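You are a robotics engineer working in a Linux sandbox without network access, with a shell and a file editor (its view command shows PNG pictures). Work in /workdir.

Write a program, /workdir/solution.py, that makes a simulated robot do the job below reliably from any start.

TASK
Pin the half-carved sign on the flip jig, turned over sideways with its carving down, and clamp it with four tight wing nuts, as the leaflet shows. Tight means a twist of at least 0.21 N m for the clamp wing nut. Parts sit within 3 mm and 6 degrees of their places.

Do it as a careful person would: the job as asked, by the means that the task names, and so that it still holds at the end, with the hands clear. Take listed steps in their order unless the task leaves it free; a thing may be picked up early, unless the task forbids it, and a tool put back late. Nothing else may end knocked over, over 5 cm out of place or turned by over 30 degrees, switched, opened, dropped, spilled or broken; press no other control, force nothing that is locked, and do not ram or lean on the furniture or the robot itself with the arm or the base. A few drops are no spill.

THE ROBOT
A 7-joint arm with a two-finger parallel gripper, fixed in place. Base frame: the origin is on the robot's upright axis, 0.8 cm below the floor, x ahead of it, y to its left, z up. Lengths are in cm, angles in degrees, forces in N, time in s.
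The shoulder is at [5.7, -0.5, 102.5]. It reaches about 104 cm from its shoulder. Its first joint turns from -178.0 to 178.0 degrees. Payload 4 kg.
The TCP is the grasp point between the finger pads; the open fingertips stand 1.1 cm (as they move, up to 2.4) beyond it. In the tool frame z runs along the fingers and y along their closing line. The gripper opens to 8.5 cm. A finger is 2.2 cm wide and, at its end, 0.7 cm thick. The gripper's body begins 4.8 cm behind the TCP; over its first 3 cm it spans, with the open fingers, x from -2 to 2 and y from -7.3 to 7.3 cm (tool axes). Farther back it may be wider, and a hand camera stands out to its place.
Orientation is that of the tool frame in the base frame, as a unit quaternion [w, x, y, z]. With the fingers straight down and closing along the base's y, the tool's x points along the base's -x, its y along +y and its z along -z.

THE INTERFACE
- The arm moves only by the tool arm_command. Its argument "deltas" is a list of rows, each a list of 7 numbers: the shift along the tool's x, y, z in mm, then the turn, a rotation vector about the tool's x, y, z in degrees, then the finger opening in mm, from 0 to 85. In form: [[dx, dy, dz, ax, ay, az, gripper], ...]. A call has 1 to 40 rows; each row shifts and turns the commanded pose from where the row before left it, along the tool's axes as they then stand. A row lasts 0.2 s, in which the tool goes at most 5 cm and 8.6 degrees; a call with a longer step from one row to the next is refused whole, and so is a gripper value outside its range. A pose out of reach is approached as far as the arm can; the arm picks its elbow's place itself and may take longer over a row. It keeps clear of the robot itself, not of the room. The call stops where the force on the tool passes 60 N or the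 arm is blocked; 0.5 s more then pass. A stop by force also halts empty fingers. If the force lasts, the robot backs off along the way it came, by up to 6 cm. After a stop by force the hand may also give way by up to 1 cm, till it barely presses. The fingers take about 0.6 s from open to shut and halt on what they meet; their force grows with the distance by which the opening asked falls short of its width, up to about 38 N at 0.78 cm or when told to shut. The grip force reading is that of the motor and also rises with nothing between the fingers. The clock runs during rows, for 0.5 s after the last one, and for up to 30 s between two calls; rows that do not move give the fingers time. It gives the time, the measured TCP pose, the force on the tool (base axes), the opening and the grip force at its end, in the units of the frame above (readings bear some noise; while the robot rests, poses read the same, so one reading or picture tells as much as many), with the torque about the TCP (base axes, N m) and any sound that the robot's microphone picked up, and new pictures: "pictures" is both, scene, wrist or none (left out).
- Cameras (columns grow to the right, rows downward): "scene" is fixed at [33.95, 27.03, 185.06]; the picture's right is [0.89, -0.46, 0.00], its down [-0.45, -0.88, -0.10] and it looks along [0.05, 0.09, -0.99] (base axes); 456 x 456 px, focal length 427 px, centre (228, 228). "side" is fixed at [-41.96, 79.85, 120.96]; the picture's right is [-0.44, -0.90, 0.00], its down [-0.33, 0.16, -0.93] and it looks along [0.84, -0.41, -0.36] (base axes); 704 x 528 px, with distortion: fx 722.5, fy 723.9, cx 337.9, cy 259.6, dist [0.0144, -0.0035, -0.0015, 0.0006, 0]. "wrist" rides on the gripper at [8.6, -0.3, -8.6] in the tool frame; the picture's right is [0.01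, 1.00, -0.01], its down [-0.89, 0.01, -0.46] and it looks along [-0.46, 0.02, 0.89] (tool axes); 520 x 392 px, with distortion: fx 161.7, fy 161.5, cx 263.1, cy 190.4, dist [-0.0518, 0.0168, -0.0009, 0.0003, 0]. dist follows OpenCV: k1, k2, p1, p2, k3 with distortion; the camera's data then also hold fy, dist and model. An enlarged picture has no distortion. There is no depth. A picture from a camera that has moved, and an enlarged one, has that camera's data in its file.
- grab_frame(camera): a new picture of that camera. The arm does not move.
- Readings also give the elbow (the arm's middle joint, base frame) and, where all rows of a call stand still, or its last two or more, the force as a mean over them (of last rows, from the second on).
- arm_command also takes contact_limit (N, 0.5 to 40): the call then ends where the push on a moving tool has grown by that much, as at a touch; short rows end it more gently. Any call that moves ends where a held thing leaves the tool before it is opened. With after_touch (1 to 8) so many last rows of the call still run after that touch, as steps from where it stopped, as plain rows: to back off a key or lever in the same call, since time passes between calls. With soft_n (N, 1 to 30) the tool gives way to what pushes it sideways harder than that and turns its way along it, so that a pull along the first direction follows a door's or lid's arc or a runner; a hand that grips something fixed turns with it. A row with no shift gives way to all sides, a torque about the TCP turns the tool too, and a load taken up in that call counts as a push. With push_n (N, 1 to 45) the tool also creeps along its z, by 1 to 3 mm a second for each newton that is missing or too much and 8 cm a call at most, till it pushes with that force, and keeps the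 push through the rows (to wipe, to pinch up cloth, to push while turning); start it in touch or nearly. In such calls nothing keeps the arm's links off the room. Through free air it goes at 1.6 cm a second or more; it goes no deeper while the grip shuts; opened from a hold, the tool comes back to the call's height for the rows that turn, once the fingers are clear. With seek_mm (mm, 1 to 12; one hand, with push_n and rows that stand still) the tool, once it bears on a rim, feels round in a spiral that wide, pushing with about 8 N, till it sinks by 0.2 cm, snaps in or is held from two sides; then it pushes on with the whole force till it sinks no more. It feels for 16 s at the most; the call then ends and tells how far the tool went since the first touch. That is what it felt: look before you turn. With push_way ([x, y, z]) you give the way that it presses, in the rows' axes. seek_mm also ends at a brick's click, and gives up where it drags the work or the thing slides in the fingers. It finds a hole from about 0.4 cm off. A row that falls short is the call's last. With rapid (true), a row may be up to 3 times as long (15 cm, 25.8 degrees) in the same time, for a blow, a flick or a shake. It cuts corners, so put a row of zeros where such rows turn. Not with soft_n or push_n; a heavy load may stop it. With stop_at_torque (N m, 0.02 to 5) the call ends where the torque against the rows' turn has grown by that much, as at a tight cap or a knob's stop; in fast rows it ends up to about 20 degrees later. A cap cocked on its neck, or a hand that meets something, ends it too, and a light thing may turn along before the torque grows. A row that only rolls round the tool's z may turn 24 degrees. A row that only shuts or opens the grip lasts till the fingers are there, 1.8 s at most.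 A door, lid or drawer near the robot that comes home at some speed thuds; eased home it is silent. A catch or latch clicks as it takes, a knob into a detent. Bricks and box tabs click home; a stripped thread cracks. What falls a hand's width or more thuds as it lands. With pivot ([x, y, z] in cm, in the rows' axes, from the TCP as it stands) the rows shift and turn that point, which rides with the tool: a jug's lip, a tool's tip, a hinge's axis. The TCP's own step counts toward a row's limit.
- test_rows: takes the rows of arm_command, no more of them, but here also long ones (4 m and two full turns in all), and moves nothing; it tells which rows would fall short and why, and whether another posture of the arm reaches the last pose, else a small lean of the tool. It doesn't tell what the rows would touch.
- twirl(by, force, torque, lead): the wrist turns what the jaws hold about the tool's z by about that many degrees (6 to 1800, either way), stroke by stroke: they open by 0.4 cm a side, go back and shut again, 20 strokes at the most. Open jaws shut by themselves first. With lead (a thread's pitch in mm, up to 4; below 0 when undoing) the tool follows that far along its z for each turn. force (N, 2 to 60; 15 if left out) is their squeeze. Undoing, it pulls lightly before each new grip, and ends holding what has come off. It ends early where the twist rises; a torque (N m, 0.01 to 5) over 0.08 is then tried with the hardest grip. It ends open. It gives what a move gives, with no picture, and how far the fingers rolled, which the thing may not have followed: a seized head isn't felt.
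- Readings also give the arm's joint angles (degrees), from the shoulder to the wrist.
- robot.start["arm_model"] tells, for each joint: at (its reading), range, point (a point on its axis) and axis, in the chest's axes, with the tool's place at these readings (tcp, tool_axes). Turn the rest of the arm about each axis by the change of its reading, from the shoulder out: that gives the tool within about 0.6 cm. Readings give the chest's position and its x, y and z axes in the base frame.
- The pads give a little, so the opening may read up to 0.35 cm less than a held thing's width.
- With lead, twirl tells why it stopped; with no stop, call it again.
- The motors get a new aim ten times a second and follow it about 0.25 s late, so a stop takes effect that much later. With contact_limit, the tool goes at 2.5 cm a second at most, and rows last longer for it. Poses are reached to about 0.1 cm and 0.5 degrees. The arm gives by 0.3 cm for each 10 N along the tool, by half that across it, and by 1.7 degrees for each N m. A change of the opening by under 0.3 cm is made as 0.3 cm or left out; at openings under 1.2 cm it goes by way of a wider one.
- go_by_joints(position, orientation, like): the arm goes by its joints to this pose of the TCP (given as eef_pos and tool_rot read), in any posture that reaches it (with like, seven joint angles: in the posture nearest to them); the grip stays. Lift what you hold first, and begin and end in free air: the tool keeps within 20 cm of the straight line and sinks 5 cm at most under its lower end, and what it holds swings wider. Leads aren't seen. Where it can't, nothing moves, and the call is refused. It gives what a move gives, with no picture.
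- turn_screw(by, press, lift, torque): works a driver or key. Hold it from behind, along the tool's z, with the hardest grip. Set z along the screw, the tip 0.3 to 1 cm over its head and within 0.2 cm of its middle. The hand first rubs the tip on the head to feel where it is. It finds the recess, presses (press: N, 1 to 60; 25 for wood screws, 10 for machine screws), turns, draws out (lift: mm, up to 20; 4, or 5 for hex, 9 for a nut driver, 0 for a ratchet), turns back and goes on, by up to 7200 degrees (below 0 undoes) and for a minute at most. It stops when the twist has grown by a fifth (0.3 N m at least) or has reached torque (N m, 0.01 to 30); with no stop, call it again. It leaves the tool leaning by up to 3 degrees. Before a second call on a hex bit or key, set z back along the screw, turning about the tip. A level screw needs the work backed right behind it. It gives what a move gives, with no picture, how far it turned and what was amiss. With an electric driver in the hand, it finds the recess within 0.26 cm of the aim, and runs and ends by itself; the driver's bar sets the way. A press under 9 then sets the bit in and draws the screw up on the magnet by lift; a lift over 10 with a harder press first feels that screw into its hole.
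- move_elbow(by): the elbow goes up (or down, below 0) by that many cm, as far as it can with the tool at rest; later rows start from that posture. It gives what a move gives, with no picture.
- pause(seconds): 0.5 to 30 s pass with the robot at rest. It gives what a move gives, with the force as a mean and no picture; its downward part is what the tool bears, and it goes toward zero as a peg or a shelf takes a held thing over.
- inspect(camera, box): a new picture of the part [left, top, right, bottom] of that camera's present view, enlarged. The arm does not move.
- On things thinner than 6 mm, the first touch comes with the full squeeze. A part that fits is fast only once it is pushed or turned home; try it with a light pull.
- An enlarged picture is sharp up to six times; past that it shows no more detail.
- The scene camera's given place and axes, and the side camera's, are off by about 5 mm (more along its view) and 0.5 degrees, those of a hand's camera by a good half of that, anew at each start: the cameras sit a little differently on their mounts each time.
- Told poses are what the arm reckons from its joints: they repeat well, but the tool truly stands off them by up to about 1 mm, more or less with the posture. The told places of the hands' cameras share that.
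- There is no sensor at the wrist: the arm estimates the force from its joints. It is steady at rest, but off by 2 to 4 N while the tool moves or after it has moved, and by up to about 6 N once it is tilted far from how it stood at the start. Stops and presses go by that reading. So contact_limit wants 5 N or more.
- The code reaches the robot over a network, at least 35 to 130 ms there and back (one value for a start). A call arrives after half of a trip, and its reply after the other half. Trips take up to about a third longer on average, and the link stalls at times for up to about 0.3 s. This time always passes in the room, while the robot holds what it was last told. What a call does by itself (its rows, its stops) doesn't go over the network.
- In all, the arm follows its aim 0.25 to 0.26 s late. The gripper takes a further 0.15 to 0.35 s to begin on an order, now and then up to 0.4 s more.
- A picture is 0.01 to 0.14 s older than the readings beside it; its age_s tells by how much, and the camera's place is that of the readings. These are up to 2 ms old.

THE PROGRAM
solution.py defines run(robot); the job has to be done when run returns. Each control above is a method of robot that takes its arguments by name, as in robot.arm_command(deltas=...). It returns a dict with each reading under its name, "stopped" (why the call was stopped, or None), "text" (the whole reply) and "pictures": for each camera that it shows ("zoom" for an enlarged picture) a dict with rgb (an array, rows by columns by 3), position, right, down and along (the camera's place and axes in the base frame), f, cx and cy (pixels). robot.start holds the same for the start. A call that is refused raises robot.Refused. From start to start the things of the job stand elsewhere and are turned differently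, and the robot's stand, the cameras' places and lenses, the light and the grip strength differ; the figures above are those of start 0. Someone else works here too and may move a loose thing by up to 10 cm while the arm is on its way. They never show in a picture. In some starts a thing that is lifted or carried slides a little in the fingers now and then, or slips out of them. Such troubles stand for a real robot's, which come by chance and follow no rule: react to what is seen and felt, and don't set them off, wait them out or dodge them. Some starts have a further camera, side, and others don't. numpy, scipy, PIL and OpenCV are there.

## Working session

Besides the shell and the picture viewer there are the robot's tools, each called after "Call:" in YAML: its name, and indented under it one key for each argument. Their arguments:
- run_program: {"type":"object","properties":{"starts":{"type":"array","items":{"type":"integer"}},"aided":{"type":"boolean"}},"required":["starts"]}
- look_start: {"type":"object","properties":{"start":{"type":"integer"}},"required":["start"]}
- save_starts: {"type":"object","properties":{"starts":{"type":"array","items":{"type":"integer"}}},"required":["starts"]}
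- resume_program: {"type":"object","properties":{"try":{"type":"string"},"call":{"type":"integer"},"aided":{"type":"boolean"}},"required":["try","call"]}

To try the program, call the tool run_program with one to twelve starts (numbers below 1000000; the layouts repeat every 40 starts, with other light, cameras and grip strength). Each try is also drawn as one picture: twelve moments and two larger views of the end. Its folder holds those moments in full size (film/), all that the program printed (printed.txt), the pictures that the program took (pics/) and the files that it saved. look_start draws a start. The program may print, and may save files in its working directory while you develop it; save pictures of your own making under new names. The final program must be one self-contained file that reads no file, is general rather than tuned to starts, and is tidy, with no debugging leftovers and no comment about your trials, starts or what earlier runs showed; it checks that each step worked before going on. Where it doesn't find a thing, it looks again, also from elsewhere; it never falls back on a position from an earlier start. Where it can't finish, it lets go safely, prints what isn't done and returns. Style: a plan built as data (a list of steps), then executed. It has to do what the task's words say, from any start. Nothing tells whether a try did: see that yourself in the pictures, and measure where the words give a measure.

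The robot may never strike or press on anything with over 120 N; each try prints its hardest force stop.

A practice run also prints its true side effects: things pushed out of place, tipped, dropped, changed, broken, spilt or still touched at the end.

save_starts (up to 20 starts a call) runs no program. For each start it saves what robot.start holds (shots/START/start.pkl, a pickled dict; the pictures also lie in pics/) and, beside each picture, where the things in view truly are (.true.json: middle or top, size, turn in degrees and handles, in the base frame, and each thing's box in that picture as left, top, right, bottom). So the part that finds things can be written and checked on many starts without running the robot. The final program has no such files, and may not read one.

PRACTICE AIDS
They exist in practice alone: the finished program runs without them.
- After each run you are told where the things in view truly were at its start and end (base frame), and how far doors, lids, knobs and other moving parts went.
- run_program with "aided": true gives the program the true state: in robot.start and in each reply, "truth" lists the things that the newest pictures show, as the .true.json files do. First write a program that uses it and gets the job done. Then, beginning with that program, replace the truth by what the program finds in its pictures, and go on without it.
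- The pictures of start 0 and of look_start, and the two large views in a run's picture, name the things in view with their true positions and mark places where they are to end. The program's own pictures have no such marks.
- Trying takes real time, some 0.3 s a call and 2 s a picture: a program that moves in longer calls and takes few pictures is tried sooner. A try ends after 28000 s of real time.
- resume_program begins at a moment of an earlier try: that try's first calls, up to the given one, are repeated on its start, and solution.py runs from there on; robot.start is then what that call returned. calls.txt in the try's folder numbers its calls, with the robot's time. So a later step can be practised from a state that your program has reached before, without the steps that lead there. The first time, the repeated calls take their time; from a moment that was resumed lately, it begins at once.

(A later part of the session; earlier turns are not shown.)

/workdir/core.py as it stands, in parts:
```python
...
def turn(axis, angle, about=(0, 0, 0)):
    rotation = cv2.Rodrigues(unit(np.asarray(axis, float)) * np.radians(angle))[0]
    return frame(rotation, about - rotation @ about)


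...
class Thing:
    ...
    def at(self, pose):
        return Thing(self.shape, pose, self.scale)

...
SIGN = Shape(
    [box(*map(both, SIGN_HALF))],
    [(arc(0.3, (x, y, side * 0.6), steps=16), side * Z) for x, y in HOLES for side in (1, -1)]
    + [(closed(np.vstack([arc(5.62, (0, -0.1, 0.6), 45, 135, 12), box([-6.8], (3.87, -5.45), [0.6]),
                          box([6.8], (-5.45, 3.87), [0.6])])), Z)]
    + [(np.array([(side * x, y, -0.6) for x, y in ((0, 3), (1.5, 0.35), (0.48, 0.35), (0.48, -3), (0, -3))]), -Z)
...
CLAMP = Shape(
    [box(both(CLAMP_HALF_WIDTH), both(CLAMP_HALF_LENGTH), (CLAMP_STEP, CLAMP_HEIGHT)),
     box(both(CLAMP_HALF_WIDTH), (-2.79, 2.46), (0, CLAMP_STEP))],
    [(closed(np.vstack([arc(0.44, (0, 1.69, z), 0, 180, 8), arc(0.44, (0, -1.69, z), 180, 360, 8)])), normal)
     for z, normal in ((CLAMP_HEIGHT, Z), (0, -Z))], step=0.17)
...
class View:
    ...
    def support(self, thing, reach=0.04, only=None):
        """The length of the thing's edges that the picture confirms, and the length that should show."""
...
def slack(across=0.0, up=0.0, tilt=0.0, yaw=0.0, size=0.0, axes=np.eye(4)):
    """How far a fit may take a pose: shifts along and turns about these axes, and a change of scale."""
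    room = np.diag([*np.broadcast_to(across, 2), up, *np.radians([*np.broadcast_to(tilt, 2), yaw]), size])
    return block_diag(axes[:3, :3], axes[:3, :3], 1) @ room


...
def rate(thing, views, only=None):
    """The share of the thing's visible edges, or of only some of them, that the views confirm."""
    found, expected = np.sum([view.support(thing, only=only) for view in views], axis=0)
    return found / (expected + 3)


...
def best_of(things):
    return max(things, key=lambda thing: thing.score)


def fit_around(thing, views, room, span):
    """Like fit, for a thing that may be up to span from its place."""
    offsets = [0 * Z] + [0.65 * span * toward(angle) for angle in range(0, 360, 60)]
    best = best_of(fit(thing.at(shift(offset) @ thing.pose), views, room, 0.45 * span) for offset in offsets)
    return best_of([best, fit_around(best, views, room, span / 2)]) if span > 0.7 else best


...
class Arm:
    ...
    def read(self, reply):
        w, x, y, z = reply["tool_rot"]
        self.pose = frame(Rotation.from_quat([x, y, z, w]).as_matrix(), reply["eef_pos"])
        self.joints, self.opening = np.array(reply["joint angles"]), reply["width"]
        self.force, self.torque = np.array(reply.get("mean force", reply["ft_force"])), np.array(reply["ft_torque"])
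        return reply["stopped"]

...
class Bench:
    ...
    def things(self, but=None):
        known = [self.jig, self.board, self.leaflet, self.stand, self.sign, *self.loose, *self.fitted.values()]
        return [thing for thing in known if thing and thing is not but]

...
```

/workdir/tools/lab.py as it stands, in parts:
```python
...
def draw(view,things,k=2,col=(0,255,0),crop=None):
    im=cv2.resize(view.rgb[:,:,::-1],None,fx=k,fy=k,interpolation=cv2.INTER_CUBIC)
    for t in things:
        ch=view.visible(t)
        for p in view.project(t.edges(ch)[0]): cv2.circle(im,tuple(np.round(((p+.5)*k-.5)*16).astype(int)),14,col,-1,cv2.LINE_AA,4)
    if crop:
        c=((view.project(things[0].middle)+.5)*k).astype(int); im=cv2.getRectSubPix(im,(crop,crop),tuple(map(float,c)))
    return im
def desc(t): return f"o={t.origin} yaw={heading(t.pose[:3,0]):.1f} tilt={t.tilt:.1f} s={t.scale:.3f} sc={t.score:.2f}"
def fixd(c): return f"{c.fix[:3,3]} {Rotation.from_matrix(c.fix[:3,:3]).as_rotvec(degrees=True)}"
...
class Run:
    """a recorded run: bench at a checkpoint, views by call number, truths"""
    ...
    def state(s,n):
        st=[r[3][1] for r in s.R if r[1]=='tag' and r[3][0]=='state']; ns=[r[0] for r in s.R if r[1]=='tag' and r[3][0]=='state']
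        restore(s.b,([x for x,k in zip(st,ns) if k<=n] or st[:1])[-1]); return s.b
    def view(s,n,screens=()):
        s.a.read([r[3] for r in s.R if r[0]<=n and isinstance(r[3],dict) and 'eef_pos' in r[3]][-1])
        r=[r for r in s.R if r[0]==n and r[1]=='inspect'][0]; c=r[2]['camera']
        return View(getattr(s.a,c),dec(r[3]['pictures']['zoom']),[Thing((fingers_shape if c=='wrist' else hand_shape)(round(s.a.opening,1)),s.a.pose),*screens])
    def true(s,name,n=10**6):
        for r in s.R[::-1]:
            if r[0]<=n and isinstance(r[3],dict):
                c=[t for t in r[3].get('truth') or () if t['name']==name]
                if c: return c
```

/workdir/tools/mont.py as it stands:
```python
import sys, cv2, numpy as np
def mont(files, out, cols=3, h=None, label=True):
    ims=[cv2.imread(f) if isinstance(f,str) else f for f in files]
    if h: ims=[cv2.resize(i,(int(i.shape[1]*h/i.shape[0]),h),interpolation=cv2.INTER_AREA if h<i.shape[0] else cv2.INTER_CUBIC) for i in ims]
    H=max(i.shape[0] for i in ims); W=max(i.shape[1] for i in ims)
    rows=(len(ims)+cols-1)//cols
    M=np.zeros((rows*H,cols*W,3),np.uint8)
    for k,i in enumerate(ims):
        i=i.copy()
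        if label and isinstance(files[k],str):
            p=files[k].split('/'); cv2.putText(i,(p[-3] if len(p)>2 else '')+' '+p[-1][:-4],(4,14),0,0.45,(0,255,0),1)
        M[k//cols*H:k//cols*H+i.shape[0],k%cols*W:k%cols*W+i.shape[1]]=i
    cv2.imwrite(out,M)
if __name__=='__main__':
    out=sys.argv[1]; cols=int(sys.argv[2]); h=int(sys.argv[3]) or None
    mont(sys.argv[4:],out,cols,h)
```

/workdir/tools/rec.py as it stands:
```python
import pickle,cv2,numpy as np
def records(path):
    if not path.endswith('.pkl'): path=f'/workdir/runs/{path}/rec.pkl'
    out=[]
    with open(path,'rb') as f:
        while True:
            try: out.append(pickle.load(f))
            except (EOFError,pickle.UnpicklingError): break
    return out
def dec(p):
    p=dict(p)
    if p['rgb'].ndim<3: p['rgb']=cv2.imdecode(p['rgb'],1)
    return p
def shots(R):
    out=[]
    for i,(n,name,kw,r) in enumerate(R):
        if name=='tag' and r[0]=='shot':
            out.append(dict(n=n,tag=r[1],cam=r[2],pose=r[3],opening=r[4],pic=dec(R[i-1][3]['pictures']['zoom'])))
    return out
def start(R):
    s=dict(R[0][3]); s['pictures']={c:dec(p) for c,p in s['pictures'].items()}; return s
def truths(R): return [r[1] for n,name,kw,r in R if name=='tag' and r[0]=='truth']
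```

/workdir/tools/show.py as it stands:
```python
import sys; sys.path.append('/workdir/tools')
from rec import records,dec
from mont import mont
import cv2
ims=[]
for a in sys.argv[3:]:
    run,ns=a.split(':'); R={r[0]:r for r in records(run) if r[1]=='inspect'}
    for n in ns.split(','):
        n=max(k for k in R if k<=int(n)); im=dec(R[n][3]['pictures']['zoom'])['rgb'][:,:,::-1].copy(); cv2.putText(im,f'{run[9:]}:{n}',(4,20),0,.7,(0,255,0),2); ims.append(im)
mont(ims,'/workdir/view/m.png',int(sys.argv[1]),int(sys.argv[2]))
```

Call:
run_program:
  starts: [80,81,82,83,84,85,86,87,88,89,90,91]
  aided: true

```text
start 80: the program ran to its end; ended at 1237 s after 703 calls; force stops 0; side effects: none; picture: runs/031_start80/film.png
truly, at the start (base frame, cm): flip jig middle [41.7, 48.5, 79.1], turned -49.0 degrees; half-carved sign middle [27.2, 75.4, 81.0], turned -62.0 degrees; dowel pin middle [48.6, 24.8, 77.4], turned 136.0 degrees; dowel pin middle [53.9, 17.1, 77.4], turned 160.0 degrees; toe clamp middle [47.7, 21.1, 77.6], turned -114.0 degrees; toe clamp middle [70.7, 23.8, 77.6], turned 114.0 degrees; toe clamp middle [77.5, 35.2, 75.8], turned -74.0 degrees; toe clamp middle [67.3, 27.9, 77.6], turned 82.0 degrees; clamp wing nut middle [53.4, 31.6, 77.2], turned 57.0 degrees; clamp wing nut middle [59.8, 28.9, 77.2], turned 58.0 degrees; clamp wing nut middle [61.0, 8.9, 75.5], turned -123.0 degrees; clamp wing nut middle [57.1, 22.5, 77.2], turned -155.0 degrees; clamp board middle [60.1, 27.2, 75.7], turned -55.0 degrees
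truly, at the end (base frame, cm): flip jig middle [41.6, 48.2, 79.1], turned -49.0 degrees; half-carved sign middle [41.6, 48.2, 81.2], turned 131.0 degrees; dowel pin middle [36.4, 43.8, 81.2], turned 141.0 degrees; dowel pin middle [46.8, 52.7, 81.2], turned -171.0 degrees; toe clamp middle [52.1, 52.1, 81.6], turned -49.0 degrees; toe clamp middle [31.1, 44.4, 81.6], turned 130.0 degrees; toe clamp middle [36.3, 38.4, 81.6], turned 131.0 degrees; toe clamp middle [47.0, 58.0, 81.6], turned -50.0 degrees; clamp wing nut middle [46.9, 58.0, 83.3], turned 75.0 degrees; clamp wing nut middle [52.0, 52.0, 83.3], turned 75.0 degrees; clamp wing nut middle [31.2, 44.4, 83.3], turned -107.0 degrees; clamp wing nut middle [36.3, 38.5, 83.3], turned -101.0 degrees; clamp board middle [60.1, 27.2, 75.7], turned -55.0 degrees; batten board middle [27.5, 73.8, 77.6], turned -44.0 degrees; leaflet middle [69.2, 67.2, 88.1], turned -47.0 degrees
put on clamp 2: a part is no longer where it was measured
The sign is pinned and clamped.

start 81: the program ran to its end; ended at 1286 s after 684 calls; force stops 0; side effects: none; picture: runs/031_start81/film.png
truly, at the start (base frame, cm): flip jig middle [38.2, 37.7, 78.8], turned -49.0 degrees; half-carved sign middle [21.7, 57.2, 80.7], turned -86.0 degrees; dowel pin middle [48.0, 16.3, 77.1], turned 22.0 degrees; dowel pin middle [53.9, 9.0, 77.1], turned 125.0 degrees; toe clamp middle [54.4, 25.6, 77.2], turned 155.0 degrees; toe clamp middle [62.6, 3.5, 75.5], turned 51.0 degrees; toe clamp middle [65.9, 31.3, 77.2], turned 142.0 degrees; toe clamp middle [64.6, 18.3, 77.2], turned 58.0 degrees; clamp wing nut middle [44.1, 17.8, 76.9], turned 55.0 degrees; clamp wing nut middle [57.5, 17.0, 76.9], turned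 2.0 degrees; clamp wing nut middle [50.4, 9.4, 76.9], turned 149.0 degrees; clamp wing nut middle [72.3, 7.3, 75.1], turned 4.0 degrees; clamp board middle [59.5, 19.5, 75.3], turned -51.0 degrees
truly, at the end (base frame, cm): flip jig middle [38.2, 37.4, 78.8], turned -48.0 degrees; half-carved sign middle [38.3, 37.5, 80.9], turned 132.0 degrees; dowel pin middle [33.1, 32.9, 80.9], turned 51.0 degrees; dowel pin middle [43.4, 42.0, 80.9], turned 158.0 degrees; toe clamp middle [48.7, 41.4, 81.3], turned -48.0 degrees; toe clamp middle [27.7, 33.5, 81.3], turned 131.0 degrees; toe clamp middle [43.5, 47.3, 81.3], turned -49.0 degrees; toe clamp middle [33.1, 27.6, 81.3], turned 132.0 degrees; clamp wing nut middle [27.8, 33.5, 83.0], turned -92.0 degrees; clamp wing nut middle [43.4, 47.3, 83.0], turned 89.0 degrees; clamp wing nut middle [48.7, 41.4, 83.0], turned -105.0 degrees; clamp wing nut middle [33.1, 27.5, 83.0], turned 63.0 degrees; clamp board middle [59.5, 19.5, 75.3], turned -51.0 degrees; batten board middle [21.8, 59.8, 77.3], turned -40.0 degrees; leaflet middle [68.2, 52.4, 87.7], turned -47.0 degrees
The sign is pinned and clamped.

start 82: the program ran to its end; ended at 1164 s after 672 calls; force stops 0; side effects: none; picture: runs/031_start82/film.png
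truly, at the start (base frame, cm): flip jig middle [42.6, 46.7, 78.2], turned -50.0 degrees; half-carved sign middle [22.7, 56.4, 80.1], turned -16.0 degrees; dowel pin middle [49.6, 23.3, 76.5], turned 3.0 degrees; dowel pin middle [56.7, 17.4, 76.5], turned -148.0 degrees; toe clamp middle [53.9, 36.0, 76.7], turned 60.0 degrees; toe clamp middle [60.2, 14.3, 76.7], turned 19.0 degrees; toe clamp middle [64.4, 37.1, 76.7], turned -89.0 degrees; toe clamp middle [66.5, 26.3, 76.7], turned -136.0 degrees; clamp wing nut middle [52.6, 21.5, 76.4], turned 78.0 degrees; clamp wing nut middle [47.9, 26.4, 76.4], turned -174.0 degrees; clamp wing nut middle [68.4, 18.4, 74.6], turned -173.0 degrees; clamp wing nut middle [73.3, 23.6, 74.6], turned 29.0 degrees; clamp board middle [60.0, 28.6, 74.8], turned -40.0 degrees
truly, at the end (base frame, cm): flip jig middle [42.6, 46.7, 78.2], turned -50.0 degrees; half-carved sign middle [42.6, 46.7, 80.3], turned 130.0 degrees; dowel pin middle [47.8, 51.0, 80.3], turned 25.0 degrees; dowel pin middle [37.5, 42.4, 80.3], turned -100.0 degrees; toe clamp middle [32.3, 43.0, 80.7], turned 131.0 degrees; toe clamp middle [37.3, 37.1, 80.7], turned 130.0 degrees; toe clamp middle [52.9, 50.3, 80.7], turned -50.0 degrees; toe clamp middle [48.0, 56.3, 80.7], turned -49.0 degrees; clamp wing nut middle [52.9, 50.3, 82.3], turned 33.0 degrees; clamp wing nut middle [32.3, 43.1, 82.3], turned 32.0 degrees; clamp wing nut middle [37.3, 37.2, 82.3], turned 30.0 degrees; clamp wing nut middle [47.9, 56.2, 82.3], turned 32.0 degrees; clamp board middle [60.0, 28.6, 74.8], turned -40.0 degrees; batten board middle [23.3, 59.0, 76.8], turned -35.0 degrees; leaflet middle [63.3, 64.0, 87.2], turned -50.0 degrees
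screw down nut 1: a part is not where it was seen
The sign is pinned and clamped.

start 83: the program ran to its end; ended at 1272 s after 697 calls; force stops 0; side effects: none; picture: runs/031_start83/film.png
truly, at the start (base frame, cm): flip jig middle [52.3, 42.4, 78.0], turned -44.0 degrees; half-carved sign middle [43.8, 66.0, 79.7], turned 29.0 degrees; dowel pin middle [56.5, 18.3, 76.3], turned -14.0 degrees; dowel pin middle [61.5, 10.6, 76.3], turned 103.0 degrees; toe clamp middle [62.5, 27.3, 76.5], turned -93.0 degrees; toe clamp middle [86.2, 15.6, 74.8], turned 28.0 degrees; toe clamp middle [73.1, 28.9, 76.5], turned -106.0 degrees; toe clamp middle [76.6, 16.6, 76.5], turned 117.0 degrees; clamp wing nut middle [66.7, 19.4, 76.2], turned 154.0 degrees; clamp wing nut middle [55.7, 14.4, 76.2], turned -62.0 degrees; clamp wing nut middle [72.5, 6.2, 74.4], turned -169.0 degrees; clamp wing nut middle [66.6, 14.4, 76.2], turned -163.0 degrees; clamp board middle [68.0, 20.3, 74.6], turned -57.0 degrees; batten board middle [45.0, 64.9, 76.4], turned -68.0 degrees
truly, at the end (base frame, cm): flip jig middle [50.7, 41.7, 78.0], turned -44.0 degrees; half-carved sign middle [50.7, 41.7, 80.1], turned 136.0 degrees; dowel pin middle [46.0, 36.9, 80.1], turned 14.0 degrees; dowel pin middle [55.5, 46.5, 80.1], turned 131.0 degrees; toe clamp middle [60.7, 46.3, 80.5], turned -44.0 degrees; toe clamp middle [46.2, 31.6, 80.5], turned 136.0 degrees; toe clamp middle [55.1, 51.7, 80.5], turned -45.0 degrees; toe clamp middle [40.7, 37.0, 80.5], turned 135.0 degrees; clamp wing nut middle [60.7, 46.2, 82.1], turned -81.0 degrees; clamp wing nut middle [40.8, 37.1, 82.1], turned 131.0 degrees; clamp wing nut middle [46.3, 31.6, 82.1],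 turned -34.0 degrees; clamp wing nut middle [55.1, 51.7, 82.1], turned 137.0 degrees; clamp board middle [68.0, 20.3, 74.6], turned -57.0 degrees; batten board middle [45.0, 64.9, 76.4], turned -68.0 degrees; leaflet middle [80.8, 49.3, 87.0], turned -55.0 degrees
The sign is pinned and clamped.

start 84: the program ran to its end; ended at 542 s after 410 calls; force stops 0; side effects: none; picture: runs/031_start84/film.png
truly, at the start (base frame, cm): flip jig middle [41.4, 38.4, 79.4], turned -54.0 degrees; half-carved sign middle [26.0, 65.4, 81.0], turned -152.0 degrees; dowel pin middle [46.5, 15.9, 77.6], turned -35.0 degrees; dowel pin middle [52.0, 7.9, 77.6], turned 18.0 degrees; toe clamp middle [51.4, 31.1, 76.5], turned 19.0 degrees; toe clamp middle [63.4, 14.0, 77.8], turned -72.0 degrees; toe clamp middle [76.9, 22.9, 76.2], turned 69.0 degrees; toe clamp middle [72.3, 17.6, 77.8], turned -17.0 degrees; clamp wing nut middle [43.6, 22.4, 76.4], turned -148.0 degrees; clamp wing nut middle [63.9, 25.4, 77.5], turned -85.0 degrees; clamp wing nut middle [67.7, 22.8, 77.5], turned 10.0 degrees; clamp wing nut middle [53.5, 3.5, 77.5], turned 62.0 degrees; clamp board middle [58.6, 18.3, 75.8], turned -56.0 degrees
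truly, at the end (base frame, cm): flip jig middle [41.4, 38.4, 79.4], turned -54.0 degrees; half-carved sign middle [41.4, 38.5, 81.6], turned 126.0 degrees; dowel pin middle [35.6, 34.3, 81.6], turned -3.0 degrees; dowel pin middle [47.2, 42.6, 81.6], turned 54.0 degrees; toe clamp middle [51.4, 31.1, 76.5], turned 19.0 degrees; toe clamp middle [63.4, 14.0, 77.8], turned -73.0 degrees; toe clamp middle [76.9, 22.9, 76.2], turned 69.0 degrees; toe clamp middle [72.3, 17.6, 77.8], turned -17.0 degrees; clamp wing nut middle [43.6, 22.4, 76.4], turned -148.0 degrees; clamp wing nut middle [63.9, 25.4, 77.5], turned -85.0 degrees; clamp wing nut middle [67.7, 22.8, 77.5], turned 10.0 degrees; clamp wing nut middle [53.5, 3.5, 77.5], turned 62.0 degrees; clamp board middle [58.6, 18.3, 75.8], turned -56.0 degrees; leaflet middle [70.3, 54.6, 88.2], turned -63.0 degrees; batten board middle [28.1, 64.4, 77.6], turned -63.0 degrees
put on clamp 1: a part is no longer where it was measured
put on clamp 1: a part is no longer where it was measured
put on clamp 1: a part is no longer where it was measured
put on clamp 1: a part is no longer where it was measured
put on clamp 1: a part is no longer where it was measured
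put on clamp 1: a part is no longer where it was measured
put on clamp 1: a part is no longer where it was measured
Not done: put on clamp 1, put on clamp 2, put on clamp 3, put on clamp 4, screw down nut 1, screw down nut 2, screw down nut 3, screw down nut 4

start 85: the program ran to its end; ended at 1297 s after 704 calls; force stops 0; side effects: none; picture: runs/031_start85/film.png
truly, at the start (base frame, cm): flip jig middle [35.7, 40.3, 77.6], turned -50.0 degrees; half-carved sign middle [13.4, 59.7, 79.9], turned 117.0 degrees; dowel pin middle [39.6, 18.4, 75.8], turned 38.0 degrees; dowel pin middle [44.9, 10.4, 75.8], turned 34.0 degrees; toe clamp middle [52.2, 30.0, 76.0], turned -160.0 degrees; toe clamp middle [58.6, 23.3, 76.0], turned -1.0 degrees; toe clamp middle [66.0, 36.0, 74.2], turned 130.0 degrees; toe clamp middle [58.0, 13.4, 76.0], turned -28.0 degrees; clamp wing nut middle [40.4, 14.0, 75.6], turned 128.0 degrees; clamp wing nut middle [47.3, 17.1, 75.6], turned 87.0 degrees; clamp wing nut middle [51.8, 6.1, 73.8], turned 58.0 degrees; clamp wing nut middle [45.4, 6.3, 75.6], turned 162.0 degrees; clamp board middle [51.6, 20.5, 74.0], turned -57.0 degrees
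truly, at the end (base frame, cm): flip jig middle [35.7, 40.2, 77.6], turned -50.0 degrees; half-carved sign middle [35.7, 40.3, 79.7], turned 130.0 degrees; dowel pin middle [30.3, 35.7, 79.7], turned 66.0 degrees; dowel pin middle [41.0, 44.8, 79.7], turned 72.0 degrees; toe clamp middle [24.9, 36.4, 80.1], turned 130.0 degrees; toe clamp middle [46.4, 44.1, 80.1], turned -50.0 degrees; toe clamp middle [30.2, 30.3, 80.1], turned 131.0 degrees; toe clamp middle [41.2, 50.2, 80.1], turned -48.0 degrees; clamp wing nut middle [46.4, 44.0, 81.8], turned 72.0 degrees; clamp wing nut middle [25.0, 36.5, 81.8], turned 87.0 degrees; clamp wing nut middle [30.2, 30.3, 81.8], turned 77.0 degrees; clamp wing nut middle [41.2, 50.2, 81.8], turned 78.0 degrees; clamp board middle [51.6, 20.5, 74.0], turned -57.0 degrees; batten board middle [15.2, 60.7, 76.2], turned -47.0 degrees; leaflet middle [57.4, 62.5, 86.4], turned -60.0 degrees
screw down nut 1: a part is no longer where it was measured
The sign is pinned and clamped.

start 86: the program ran to its end; ended at 1263 s after 666 calls; force stops 0; side effects: none; picture: runs/031_start86/film.png
truly, at the start (base frame, cm): flip jig middle [39.0, 47.4, 77.3], turned -43.0 degrees; half-carved sign middle [22.0, 64.7, 80.0], turned -12.0 degrees; dowel pin middle [52.0, 22.6, 75.7], turned -81.0 degrees; dowel pin middle [59.0, 17.6, 75.7], turned -139.0 degrees; toe clamp middle [64.6, 35.2, 75.8], turned -56.0 degrees; toe clamp middle [70.9, 16.2, 74.2], turned 103.0 degrees; toe clamp middle [76.9, 42.5, 74.2], turned 130.0 degrees; toe clamp middle [78.2, 28.9, 74.2], turned 131.0 degrees; clamp wing nut middle [47.6, 22.9, 75.5], turned 3.0 degrees; clamp wing nut middle [57.0, 35.8, 75.5], turned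 20.0 degrees; clamp wing nut middle [59.9, 24.5, 75.5], turned 48.0 degrees; clamp wing nut middle [72.4, 30.2, 75.5], turned 75.0 degrees; batten board middle [19.7, 64.8, 76.3], turned -41.0 degrees
truly, at the end (base frame, cm): flip jig middle [38.8, 46.8, 77.3], turned -43.0 degrees; half-carved sign middle [38.8, 46.9, 79.2], turned 137.0 degrees; dowel pin middle [34.4, 42.2, 79.3], turned -52.0 degrees; dowel pin middle [43.2, 51.5, 79.2], turned -105.0 degrees; toe clamp middle [29.4, 42.2, 79.6], turned 137.0 degrees; toe clamp middle [48.1, 51.4, 79.6], turned -43.0 degrees; toe clamp middle [42.8, 56.4, 79.6], turned -44.0 degrees; toe clamp middle [34.8, 37.3, 79.6], turned 138.0 degrees; clamp wing nut middle [42.7, 56.4, 81.2], turned 75.0 degrees; clamp wing nut middle [29.4, 42.3, 81.2], turned 76.0 degrees; clamp wing nut middle [48.1, 51.3, 81.2], turned -118.0 degrees; clamp wing nut middle [34.8, 37.3, 81.2], turned -119.0 degrees; clamp board middle [61.4, 28.4, 74.1], turned -35.0 degrees; batten board middle [19.7, 64.8, 76.3], turned -41.0 degrees; leaflet middle [62.2, 65.7, 86.5], turned -39.0 degrees
The sign is pinned and clamped.

start 87: the program ran to its end; ended at 1436 s after 791 calls; force stops 0; side effects: none; picture: runs/031_start87/film.png
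truly, at the start (base frame, cm): flip jig middle [50.3, 28.3, 77.4], turned -46.0 degrees; half-carved sign middle [46.6, 56.6, 79.7], turned -55.0 degrees; dowel pin middle [57.0, 1.3, 75.8], turned 165.0 degrees; dowel pin middle [61.2, -6.0, 75.8], turned 125.0 degrees; toe clamp middle [69.3, 10.1, 75.9], turned -33.0 degrees; toe clamp middle [71.1, 1.2, 75.9], turned -109.0 degrees; toe clamp middle [84.3, 5.2, 74.3], turned 20.0 degrees; toe clamp middle [76.6, 5.0, 75.9], turned 78.0 degrees; clamp wing nut middle [58.5, -10.3, 74.0], turned -112.0 degrees; clamp wing nut middle [53.4, 4.2, 75.6], turned -127.0 degrees; clamp wing nut middle [67.6, -9.4, 74.7], turned 169.0 degrees; clamp wing nut middle [80.5, -7.8, 74.0], turned 65.0 degrees; batten board middle [46.7, 55.2, 76.3], turned -82.0 degrees
truly, at the end (base frame, cm): flip jig middle [50.4, 28.3, 77.4], turned -46.0 degrees; half-carved sign middle [50.4, 28.3, 79.3], turned 134.0 degrees; dowel pin middle [54.8, 32.6, 79.3], turned -162.0 degrees; dowel pin middle [46.0, 23.9, 79.3], turned 150.0 degrees; toe clamp middle [40.9, 24.0, 79.6], turned 134.0 degrees; toe clamp middle [54.6, 37.4, 79.6], turned -45.0 degrees; toe clamp middle [46.1, 19.1, 79.6], turned 136.0 degrees; toe clamp middle [59.8, 32.4, 79.6], turned -48.0 degrees; clamp wing nut middle [54.6, 37.4, 81.1], turned 143.0 degrees; clamp wing nut middle [59.6, 32.3, 81.1], turned -68.0 degrees; clamp wing nut middle [46.2, 19.1, 81.1], turned -45.0 degrees; clamp wing nut middle [41.2, 24.2, 81.1], turned 134.0 degrees; clamp board middle [66.9, 4.4, 74.2], turned -66.0 degrees; batten board middle [46.7, 55.2, 76.3], turned -82.0 degrees; leaflet middle [82.4, 44.0, 86.7], turned -63.0 degrees
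The sign is pinned and clamped.

start 88: the program ran to its end; ended at 1349 s after 715 calls; force stops 0; side effects: none; picture: runs/031_start88/film.png
truly, at the start (base frame, cm): flip jig middle [31.9, 45.9, 79.2], turned 130.0 degrees; half-carved sign middle [16.1, 63.6, 81.0], turned 123.0 degrees; dowel pin middle [43.5, 19.1, 77.5], turned 36.0 degrees; dowel pin middle [50.7, 13.3, 77.5], turned 170.0 degrees; toe clamp middle [53.5, 39.0, 77.6], turned -142.0 degrees; toe clamp middle [56.4, 11.7, 77.6], turned -11.0 degrees; toe clamp middle [74.1, 32.2, 75.9], turned 137.0 degrees; toe clamp middle [61.3, 30.7, 77.6], turned 8.0 degrees; clamp wing nut middle [45.6, 26.2, 77.3], turned -10.0 degrees; clamp wing nut middle [56.4, 31.3, 77.3], turned -54.0 degrees; clamp wing nut middle [56.4, 20.1, 77.3], turned 83.0 degrees; clamp wing nut middle [69.5, 21.5, 75.5], turned -50.0 degrees; clamp board middle [53.8, 24.7, 75.8], turned -38.0 degrees
truly, at the end (base frame, cm): flip jig middle [32.0, 45.9, 79.2], turned 129.0 degrees; half-carved sign middle [32.0, 45.9, 81.3], turned -51.0 degrees; dowel pin middle [26.8, 41.6, 81.3], turned 66.0 degrees; dowel pin middle [37.3, 50.2, 81.3], turned -144.0 degrees; toe clamp middle [21.5, 42.4, 81.6], turned 129.0 degrees; toe clamp middle [42.5, 49.4, 81.6], turned -51.0 degrees; toe clamp middle [37.6, 55.5, 81.6], turned -51.0 degrees; toe clamp middle [26.5, 36.4, 81.6], turned 129.0 degrees; clamp wing nut middle [26.5, 36.4, 83.3], turned -100.0 degrees; clamp wing nut middle [37.5, 55.5, 83.3], turned -94.0 degrees; clamp wing nut middle [42.5, 49.4, 83.3], turned 86.0 degrees; clamp wing nut middle [21.6, 42.4, 83.3], turned -81.0 degrees; leaflet middle [56.6, 66.9,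 88.1], turned -35.0 degrees; batten board middle [17.0, 64.2, 77.6], turned -47.0 degrees; clamp board middle [53.8, 24.6, 75.8], turned -38.0 degrees
The sign is pinned and clamped.

start 89: the program ran to its end; ended at 1106 s after 1004 calls; force stops 0; side effects: none; picture: runs/031_start89/film.png
truly, at the start (base frame, cm): flip jig middle [26.3, 54.1, 77.8], turned -35.0 degrees; half-carved sign middle [6.4, 68.0, 79.7], turned -105.0 degrees; dowel pin middle [38.2, 34.5, 76.1], turned 179.0 degrees; dowel pin middle [45.7, 29.1, 76.1], turned 43.0 degrees; toe clamp middle [43.3, 47.6, 76.2], turned -37.0 degrees; toe clamp middle [60.1, 36.4, 75.6], turned -178.0 degrees; toe clamp middle [50.3, 52.3, 76.2], turned -9.0 degrees; toe clamp middle [62.7, 44.4, 76.2], turned -18.0 degrees; clamp wing nut middle [38.9, 30.3, 75.9], turned -13.0 degrees; clamp wing nut middle [48.1, 40.9, 75.9], turned 15.0 degrees; clamp wing nut middle [52.4, 29.7, 75.9], turned 158.0 degrees; clamp wing nut middle [52.9, 40.3, 75.9], turned -6.0 degrees; clamp board middle [48.2, 40.6, 74.4], turned -36.0 degrees
truly, at the end (base frame, cm): flip jig middle [26.3, 54.1, 77.8], turned -35.0 degrees; half-carved sign middle [26.3, 54.1, 79.9], turned 145.0 degrees; dowel pin middle [22.4, 48.6, 79.9], turned -3.0 degrees; dowel pin middle [30.2, 59.6, 79.9], turned 74.0 degrees; toe clamp middle [35.4, 60.3, 80.2], turned -35.0 degrees; toe clamp middle [60.1, 36.4, 75.6], turned -178.0 degrees; toe clamp middle [17.1, 47.9, 80.2], turned 145.0 degrees; toe clamp middle [29.0, 64.7, 80.2], turned -35.0 degrees; clamp wing nut middle [38.9, 30.3, 75.9], turned -13.0 degrees; clamp wing nut middle [48.1, 40.9, 75.9], turned 15.0 degrees; clamp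 wing nut middle [52.4, 29.7, 75.9], turned 158.0 degrees; clamp wing nut middle [52.9, 40.3, 75.9], turned -6.0 degrees; clamp board middle [48.2, 40.6, 74.4], turned -36.0 degrees
put in pin 1: the hand doesn't hold the part
put on clamp 4: a part is not where it was seen
put on clamp 4: a part is not where it was seen
put on clamp 4: a part is not where it was seen
put on clamp 4: a part is not where it was seen
put on clamp 4: a part is not where it was seen
put on clamp 4: a part is not where it was seen
put on clamp 4: a part is not where it was seen
Not done: put on clamp 4, screw down nut 1, screw down nut 2, screw down nut 3, screw down nut 4

start 90: the program ran to its end; ended at 1506 s after 811 calls; force stops 0; side effects: none; picture: runs/031_start90/film.png
truly, at the start (base frame, cm): flip jig middle [38.1, 41.7, 77.9], turned -39.0 degrees; half-carved sign middle [8.3, 55.2, 79.7], turned -176.0 degrees; dowel pin middle [48.0, 22.4, 76.2], turned 127.0 degrees; dowel pin middle [55.4, 16.9, 76.2], turned -10.0 degrees; toe clamp middle [56.8, 24.0, 76.3], turned 151.0 degrees; toe clamp middle [69.6, 26.5, 76.3], turned 50.0 degrees; toe clamp middle [64.9, 36.7, 76.3], turned 138.0 degrees; toe clamp middle [68.8, 17.0, 74.6], turned 54.0 degrees; clamp wing nut middle [42.8, 21.4, 75.0], turned -71.0 degrees; clamp wing nut middle [49.8, 19.9, 76.0], turned 3.0 degrees; clamp wing nut middle [74.7, 27.5, 74.3], turned -140.0 degrees; clamp wing nut middle [60.3, 11.7, 74.3], turned 92.0 degrees; clamp board middle [58.1, 28.3, 74.5], turned -37.0 degrees
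truly, at the end (base frame, cm): flip jig middle [38.2, 41.5, 77.9], turned -38.0 degrees; half-carved sign middle [38.3, 41.5, 79.9], turned 142.0 degrees; dowel pin middle [34.1, 36.2, 79.9], turned 134.0 degrees; dowel pin middle [42.5, 46.8, 79.9], turned 27.0 degrees; toe clamp middle [41.5, 52.0, 80.3], turned -38.0 degrees; toe clamp middle [34.9, 31.0, 80.3], turned 142.0 degrees; toe clamp middle [28.8, 35.8, 80.3], turned 142.0 degrees; toe clamp middle [47.7, 47.2, 80.3], turned -38.0 degrees; clamp wing nut middle [41.5, 51.9, 82.0], turned 132.0 degrees; clamp wing nut middle [47.6, 47.1, 82.0], turned -45.0 degrees; clamp wing nut middle [28.8, 35.9, 82.0], turned -46.0 degrees; clamp wing nut middle [34.9, 31.1, 82.0], turned 133.0 degrees; clamp board middle [58.0, 28.4, 74.5], turned -37.0 degrees; batten board middle [10.5, 54.8, 76.3], turned -56.0 degrees; leaflet middle [63.4, 64.8, 86.9], turned -42.0 degrees
screw down nut 4: a part is not where it was seen
The sign is pinned and clamped.

start 91: the program ran to its end; ended at 548 s after 334 calls; force stops 0; side effects: none; picture: runs/031_start91/film.png
truly, at the start (base frame, cm): flip jig middle [32.4, 38.5, 78.5], turned 133.0 degrees; half-carved sign middle [17.8, 54.7, 80.3], turned -69.0 degrees; dowel pin middle [40.7, 17.7, 76.7], turned 165.0 degrees; dowel pin middle [47.6, 11.3, 76.7], turned -37.0 degrees; toe clamp middle [43.8, 28.2, 76.9], turned 97.0 degrees; toe clamp middle [54.2, 16.7, 76.9], turned 86.0 degrees; toe clamp middle [65.2, 35.1, 75.1], turned 104.0 degrees; toe clamp middle [64.8, 21.6, 76.9], turned 42.0 degrees; clamp wing nut middle [52.1, 35.4, 76.5], turned 19.0 degrees; clamp wing nut middle [50.6, 24.5, 76.5], turned 153.0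 degrees; clamp wing nut middle [46.3, 18.8, 76.5], turned -65.0 degrees; clamp wing nut middle [59.1, 10.3, 74.8], turned 66.0 degrees; batten board middle [16.3, 56.1, 76.9], turned -44.0 degrees
truly, at the end (base frame, cm): flip jig middle [32.4, 38.5, 78.5], turned 133.0 degrees; half-carved sign middle [17.8, 54.7, 80.3], turned -69.0 degrees; dowel pin middle [37.5, 43.2, 80.6], turned -167.0 degrees; dowel pin middle [27.4, 33.8, 80.6], turned 0.0 degrees; toe clamp middle [43.8, 28.2, 76.9], turned 97.0 degrees; toe clamp middle [54.2, 16.7, 76.9], turned 86.0 degrees; toe clamp middle [65.2, 35.1, 75.1], turned 104.0 degrees; toe clamp middle [64.8, 21.6, 76.9], turned 42.0 degrees; clamp wing nut middle [52.1, 35.4, 76.5], turned 19.0 degrees; clamp wing nut middle [50.6, 24.5, 76.5], turned 153.0 degrees; clamp wing nut middle [46.3, 18.8, 76.5], turned -65.0 degrees; clamp wing nut middle [59.1, 10.3, 74.8], turned 66.0 degrees; batten board middle [16.3, 56.1, 76.9], turned -44.0 degrees
turn the sign over onto the pins: the sign is not where it was seen
turn the sign over onto the pins: the sign is not where it was seen
turn the sign over onto the pins: the sign is not where it was seen
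turn the sign over onto the pins: the sign is not where it was seen
turn the sign over onto the pins: the sign is not where it was seen
turn the sign over onto the pins: the sign is not where it was seen
turn the sign over onto the pins: the sign is not where it was seen
Not done: turn the sign over onto the pins, put on clamp 1, put on clamp 2, put on clamp 3, put on clamp 4, screw down nut 1, screw down nut 2, screw down nut 3, screw down nut 4
```

```bash
cd /workdir && cat tools/g.sh; for s in 84 89 91; do echo == $s; grep -n "# " runs/031_start$s/log.txt | grep -v STATE | awk '/TROUBLE put on|TROUBLE turn/{c++} c<2' | tail -22 | cut -c1-170; done
```

```text
p=$1; shift; for d in "$@"; do echo -n "${d#runs/}: "; grep -E "# ($p)" $d/log.txt | sed 's/  */ /g; s/# //; s/\[ /[/g; s/ \]/]/g; s/0\.\([0-9]\)/.\1/g' | cut -c1-140 | tr '\n' ';'; echo; done
== 84
338:[359] # CHECK nut sc=0.72 tilt=59.8/61 ERR [-0.05  0.01  0.12] -1
339:[359] # CHECK nut sc=0.69 tilt=0.6/0 ERR [-0.06 -0.07 -0.1 ] 0
340:[359] # CHECK nut sc=0.64 tilt=0.5/0 ERR [-0.1   0.02 -0.1 ] 1
341:[359] # CHECK nut sc=0.63 tilt=5.1/0 ERR [-0.02 -0.04 -0.1 ] 180
348:[366] # examined [0.82 0.77]
349:[366] # CHECK clamp sc=0.81 tilt=89.5/90 ERR [-0.01 -0.02 -0.01] 92
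355:[371] # TROUBLE a part is no longer where it was measured
366:[394] # found
367:[394] # CHECK clamp sc=0.91 tilt=84.1/90 ERR [-0.16  0.08  0.07] 110
368:[394] # CHECK clamp sc=0.89 tilt=5.6/5 ERR [-0.05 -0.02 -0.28] 0
369:[394] # CHECK clamp sc=0.85 tilt=1.7/0 ERR [-0.09  0.05 -0.04] -179
370:[394] # CHECK clamp sc=0.80 tilt=1.2/0 ERR [-0.11  0.03 -0.04] 180
371:[394] # CHECK nut sc=0.72 tilt=59.8/61 ERR [-0.05  0.01  0.12] -1
372:[394] # CHECK nut sc=0.69 tilt=0.6/0 ERR [-0.06 -0.07 -0.1 ] 0
373:[394] # CHECK nut sc=0.65 tilt=0.6/0 ERR [-0.1   0.02 -0.1 ] 1
374:[394] # CHECK nut sc=0.63 tilt=5.2/0 ERR [-0.02 -0.04 -0.1 ] 180
381:[401] # examined [0.82 0.71]
382:[401] # CHECK clamp sc=0.78 tilt=89.8/90 ERR [-0.02 -0.02 -0.04] 68
388:[406] # TROUBLE a part is no longer where it was measured
393:[410] # TRUE sign [-0.08  0.05  0.55] -180 180 
394:[410] # TRUE pin [-0.04 -6.58  0.55] 51 1 
395:[410] # TRUE pin [-0.03  6.63  0.55] 108 0 
== 89
521:[858] # CHECK clamp sc=0.18 tilt=84.0/0 ERR [ 8.82 -6.77 -3.16] -138
523:[858] # TROUBLE a part is not where it was seen
534:[950] # found
535:[950] # CHECK nut sc=0.84 tilt=1.6/0 ERR [ 0.31 -0.27 -1.76] 180
536:[950] # CHECK nut sc=0.71 tilt=0.3/0 ERR [-0.06  0.03 -0.  ] -0
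537:[950] # CHECK nut sc=0.61 tilt=1.4/0 ERR [ 0.02  0.02 -0.  ] -115
538:[950] # CHECK nut sc=0.61 tilt=1.8/0 ERR [-0.02  0.01 -0.  ] 127
543:[994] # found
544:[994] # CHECK nut sc=0.84 tilt=1.6/0 ERR [ 0.31 -0.27 -1.76] 180
545:[994] # CHECK nut sc=0.71 tilt=0.3/0 ERR [-0.06  0.03 -0.  ] -0
546:[994] # CHECK nut sc=0.61 tilt=1.4/0 ERR [ 0.02  0.02 -0.  ] -115
547:[994] # CHECK nut sc=0.61 tilt=1.8/0 ERR [-0.02  0.01 -0.  ] 127
548:[994] # CHECK clamp sc=0.60 tilt=84.9/23 ERR [-17.   -15.22  -0.51] -127
554:[1000] # examined [0.13 0.53]
555:[1000] # CHECK clamp sc=0.34 tilt=86.6/23 ERR [-17.46 -15.    -0.75] -128
557:[1000] # TROUBLE a part is not where it was seen
562:[1004] # TRUE sign [-0.    0.    0.58] -180 180 
563:[1004] # TRUE pin [-0.01 -6.58  0.58] 32 179 
564:[1004] # TRUE pin [0.01 6.58 0.58] 109 2 
565:[1004] # TRUE clamp [ 3.75 10.06  0.87] 0 0 
566:[1004] # TRUE clamp [ -3.83 -10.12   0.87] -180 0 
567:[1004] # TRUE clamp [-3.82  9.96  0.87] 0 0 
== 91
29:[47] # CHECK pin sc=0.74 tilt=0.1/0 ERR [0.16 0.12 0.03] -6
37:[54] # examined [0.9  0.67]
38:[54] # CHECK pin sc=0.80 tilt=0.1/0 ERR [0.01 0.01 0.1 ] -1
49:[65] # held 0.62 [ 0.   -0.04  0.  ] 0.15
50:[66] # whole 0.81 0.81 [-0.01 -0.01 -0.04]
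77:[92] # proud -0.08
84:[99] # examined [0.89 0.66]
85:[99] # CHECK pin sc=0.79 tilt=0.3/0 ERR [0.05 0.04 0.08] 135
96:[111] # whole 0.78 0.76 [-0.01 -0.01 -0.02]
110:[124] # slid 0.04
112:[126] # held 0.66 [-0.    0.02 -0.  ] 0.34
113:[127] # whole 0.77 0.77 [-0. -0. -0.]
145:[158] # proud -0.06
153:[168] # TROUBLE the sign is not where it was seen
172:[195] # TROUBLE the sign is not where it was seen
191:[222] # TROUBLE the sign is not where it was seen
210:[249] # TROUBLE the sign is not where it was seen
229:[276] # TROUBLE the sign is not where it was seen
248:[303] # TROUBLE the sign is not where it was seen
267:[330] # TROUBLE the sign is not where it was seen
272:[334] # TRUE pin [-0.01 -6.64  0.56] 60 1 
273:[334] # TRUE pin [-0.05  6.57  0.56] -133 0 
```

```bash
cd /workdir && grep "# " runs/031_start89/log.txt | grep -v STATE | grep -E "found|clamp sc|TROUBLE" | head -24 | cut -c1-120; for s in 80 82 85 90; do grep -B3 "# TROUBLE" runs/031_start$s/log.txt | grep "# "|cut -c1-120; done; python3 - <<'E'
exec(open('/workdir/tools/lab.py').read())
r=Run('031_start91'); print([(x[0],x[2]) for x in r.R if x[1]=='inspect' and (158<x[0]<170 or 14<x[0]<24)])
b=r.state(160); print(desc(b.sign), r.true('half-carved sign',160))
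E
python3 tools/show.py 4 380 031_start84:371,364,366 031_start91:163,165,167,168
```

```text
[46] # found
[46] # CHECK clamp sc=0.93 tilt=21.3/23 ERR [ 0.45 -0.14 -1.18] 179
[46] # CHECK clamp sc=0.87 tilt=3.4/0 ERR [ 0.72 -0.02 -1.71] -178
[46] # CHECK clamp sc=0.86 tilt=1.6/0 ERR [-0.03  0.04  0.04] -180
[46] # CHECK clamp sc=0.83 tilt=0.9/0 ERR [ 0.01 -0.03  0.04] -180
[63] # TROUBLE the hand doesn't hold the part
[95] # found
[95] # CHECK clamp sc=0.93 tilt=21.2/23 ERR [ 0.45 -0.14 -1.18] 179
[95] # CHECK clamp sc=0.87 tilt=2.3/0 ERR [-0.04  0.01  0.04] -179
[95] # CHECK clamp sc=0.86 tilt=1.7/0 ERR [-0.03  0.05  0.04] -180
[95] # CHECK clamp sc=0.84 tilt=0.9/0 ERR [ 0.01 -0.03  0.04] -180
[299] # CHECK clamp sc=0.80 tilt=0.2/0 ERR [ 0.02 -0.01  0.01] -180
[330] # CHECK clamp sc=0.90 tilt=0.4/0 ERR [-0.04  0.03  0.13] 180
[362] # CHECK clamp sc=0.85 tilt=0.5/0 ERR [-0.1  -0.06  0.12] -180
[394] # CHECK clamp sc=0.28 tilt=22.6/23 ERR [ 0.09 -0.45 -1.34] -180
[394] # TROUBLE a part is not where it was seen
[413] # found
[413] # CHECK clamp sc=0.93 tilt=21.3/23 ERR [ 0.45 -0.15 -1.18] 179
[420] # CHECK clamp sc=0.27 tilt=22.2/23 ERR [ 0.08 -0.5  -1.36] -180
[420] # TROUBLE a part is not where it was seen
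[472] # found
[472] # CHECK clamp sc=0.60 tilt=109.0/23 ERR [-11.12  -9.28   1.8 ] -38
[479] # CHECK clamp sc=0.22 tilt=95.4/23 ERR [-10.69  -9.62   2.13] -100
[479] # TROUBLE a part is not where it was seen
[239] # STATE examined
[242] # TROUBLE a part is no longer where it was measured
[315] # examined [0.1  0.03]
[315] # CHECK nut sc=0.07 tilt=82.1/0 ERR [ 4.65 11.13 -0.7 ] -119
[315] # STATE examined
[315] # TROUBLE a part is not where it was seen
[344] # STATE examined
[347] # TROUBLE a part is no longer where it was measured
[682] # examined [0.2  0.05]
[682] # CHECK nut sc=0.13 tilt=84.0/0 ERR [19.92 -9.35 -7.63] 9
[682] # STATE examined
[682] # TROUBLE a part is not where it was seen
[(15, {'camera': 'wrist', 'box': [126, 58, 472, 319]}), (16, {'camera': 'wrist', 'box': [201, 192, 346, 302]}), (19, {'camera': 'wrist', 'box': [182, 11, 520, 266]}), (161, {'camera': 'wrist', 'box': [138, 196, 397, 391]}), (163, {'camera': 'wrist', 'box': [140, 195, 397, 389]}), (167, {'camera': 'wrist', 'box': [139, 196, 398, 391]}), (168, {'camera': 'scene', 'box': [55, 91, 201, 237]})]
o=[17.789 54.673 80.449] yaw=-68.6 tilt=0.0 s=1.045 sc=0.95 [{'name': 'half-carved sign', 'centre': [17.8, 54.7, 80.3], 'size': [16.7, 15.7, 1.3], 'yaw': -69.0, 'tilt': 0, 'foot_top_z': [79.6, 80.9]}]
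```

```bash
cd /workdir && cat > /tmp/s1.py <<'E'
exec(open('/workdir/tools/lab.py').read())
r=Run('031_start91',160); b=r.b
V=[r.view(n,[b.jig] ) for n in (161,163,167,168)]
sign=b.sign
print([round(rate(sign,[v]),2) for v in V],[round(rate(sign,[v],SIGN.drawn),2) for v in V])
guesses = [sign.at(turn(Z, yaw, sign.origin) @ sign.pose) for yaw in (0, -6, 6)]
s = best_of(fit_around(guess, V, slack(0.5, 0.3, 0.1, 3), 2) for guess in guesses)
print(desc(s),[round(rate(s,[v]),2) for v in V],[round(rate(s,[v],SIGN.drawn),2) for v in V]); print(fixd(r.a.wrist),fixd(r.a.scene))
ims=[cv2.resize(draw(v,[s],2),(600,460)) for v in V]
r=Run('031_start84',367); b=r.b; c=[p for p in b.loose if p.shape is CLAMP and p.tilt>80][0]
v=r.view(371,b.things(c)); print(rate(c,[v]),v.support(c)); ims.append(cv2.resize(draw(v,[c],2),(600,460)))
ims.append(ims[0]*0)
cv2.imwrite('view/m.png',np.vstack([np.hstack(ims[:3]),np.hstack(ims[3:])]))
E
python3 /tmp/s1.py
```

```text
[np.float64(0.42), np.float64(0.48), np.float64(0.41), np.float64(0.13)] [np.float64(0.25), np.float64(0.33), np.float64(0.27), np.float64(0.01)]
o=[17.788 54.664 80.381] yaw=-68.7 tilt=0.1 s=1.045 sc=0.38 [np.float64(0.58), np.float64(0.55), np.float64(0.55), np.float64(0.12)] [np.float64(0.37), np.float64(0.48), np.float64(0.42), np.float64(0.01)]
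[ 0.28  -0.483  0.419] [ 0.64  -0.081 -0.141] [ 0.138 -0.859 -0.23 ] [ 0.358  0.194 -0.401]
0.0 (0.0, np.float64(114.69701423999052))
```

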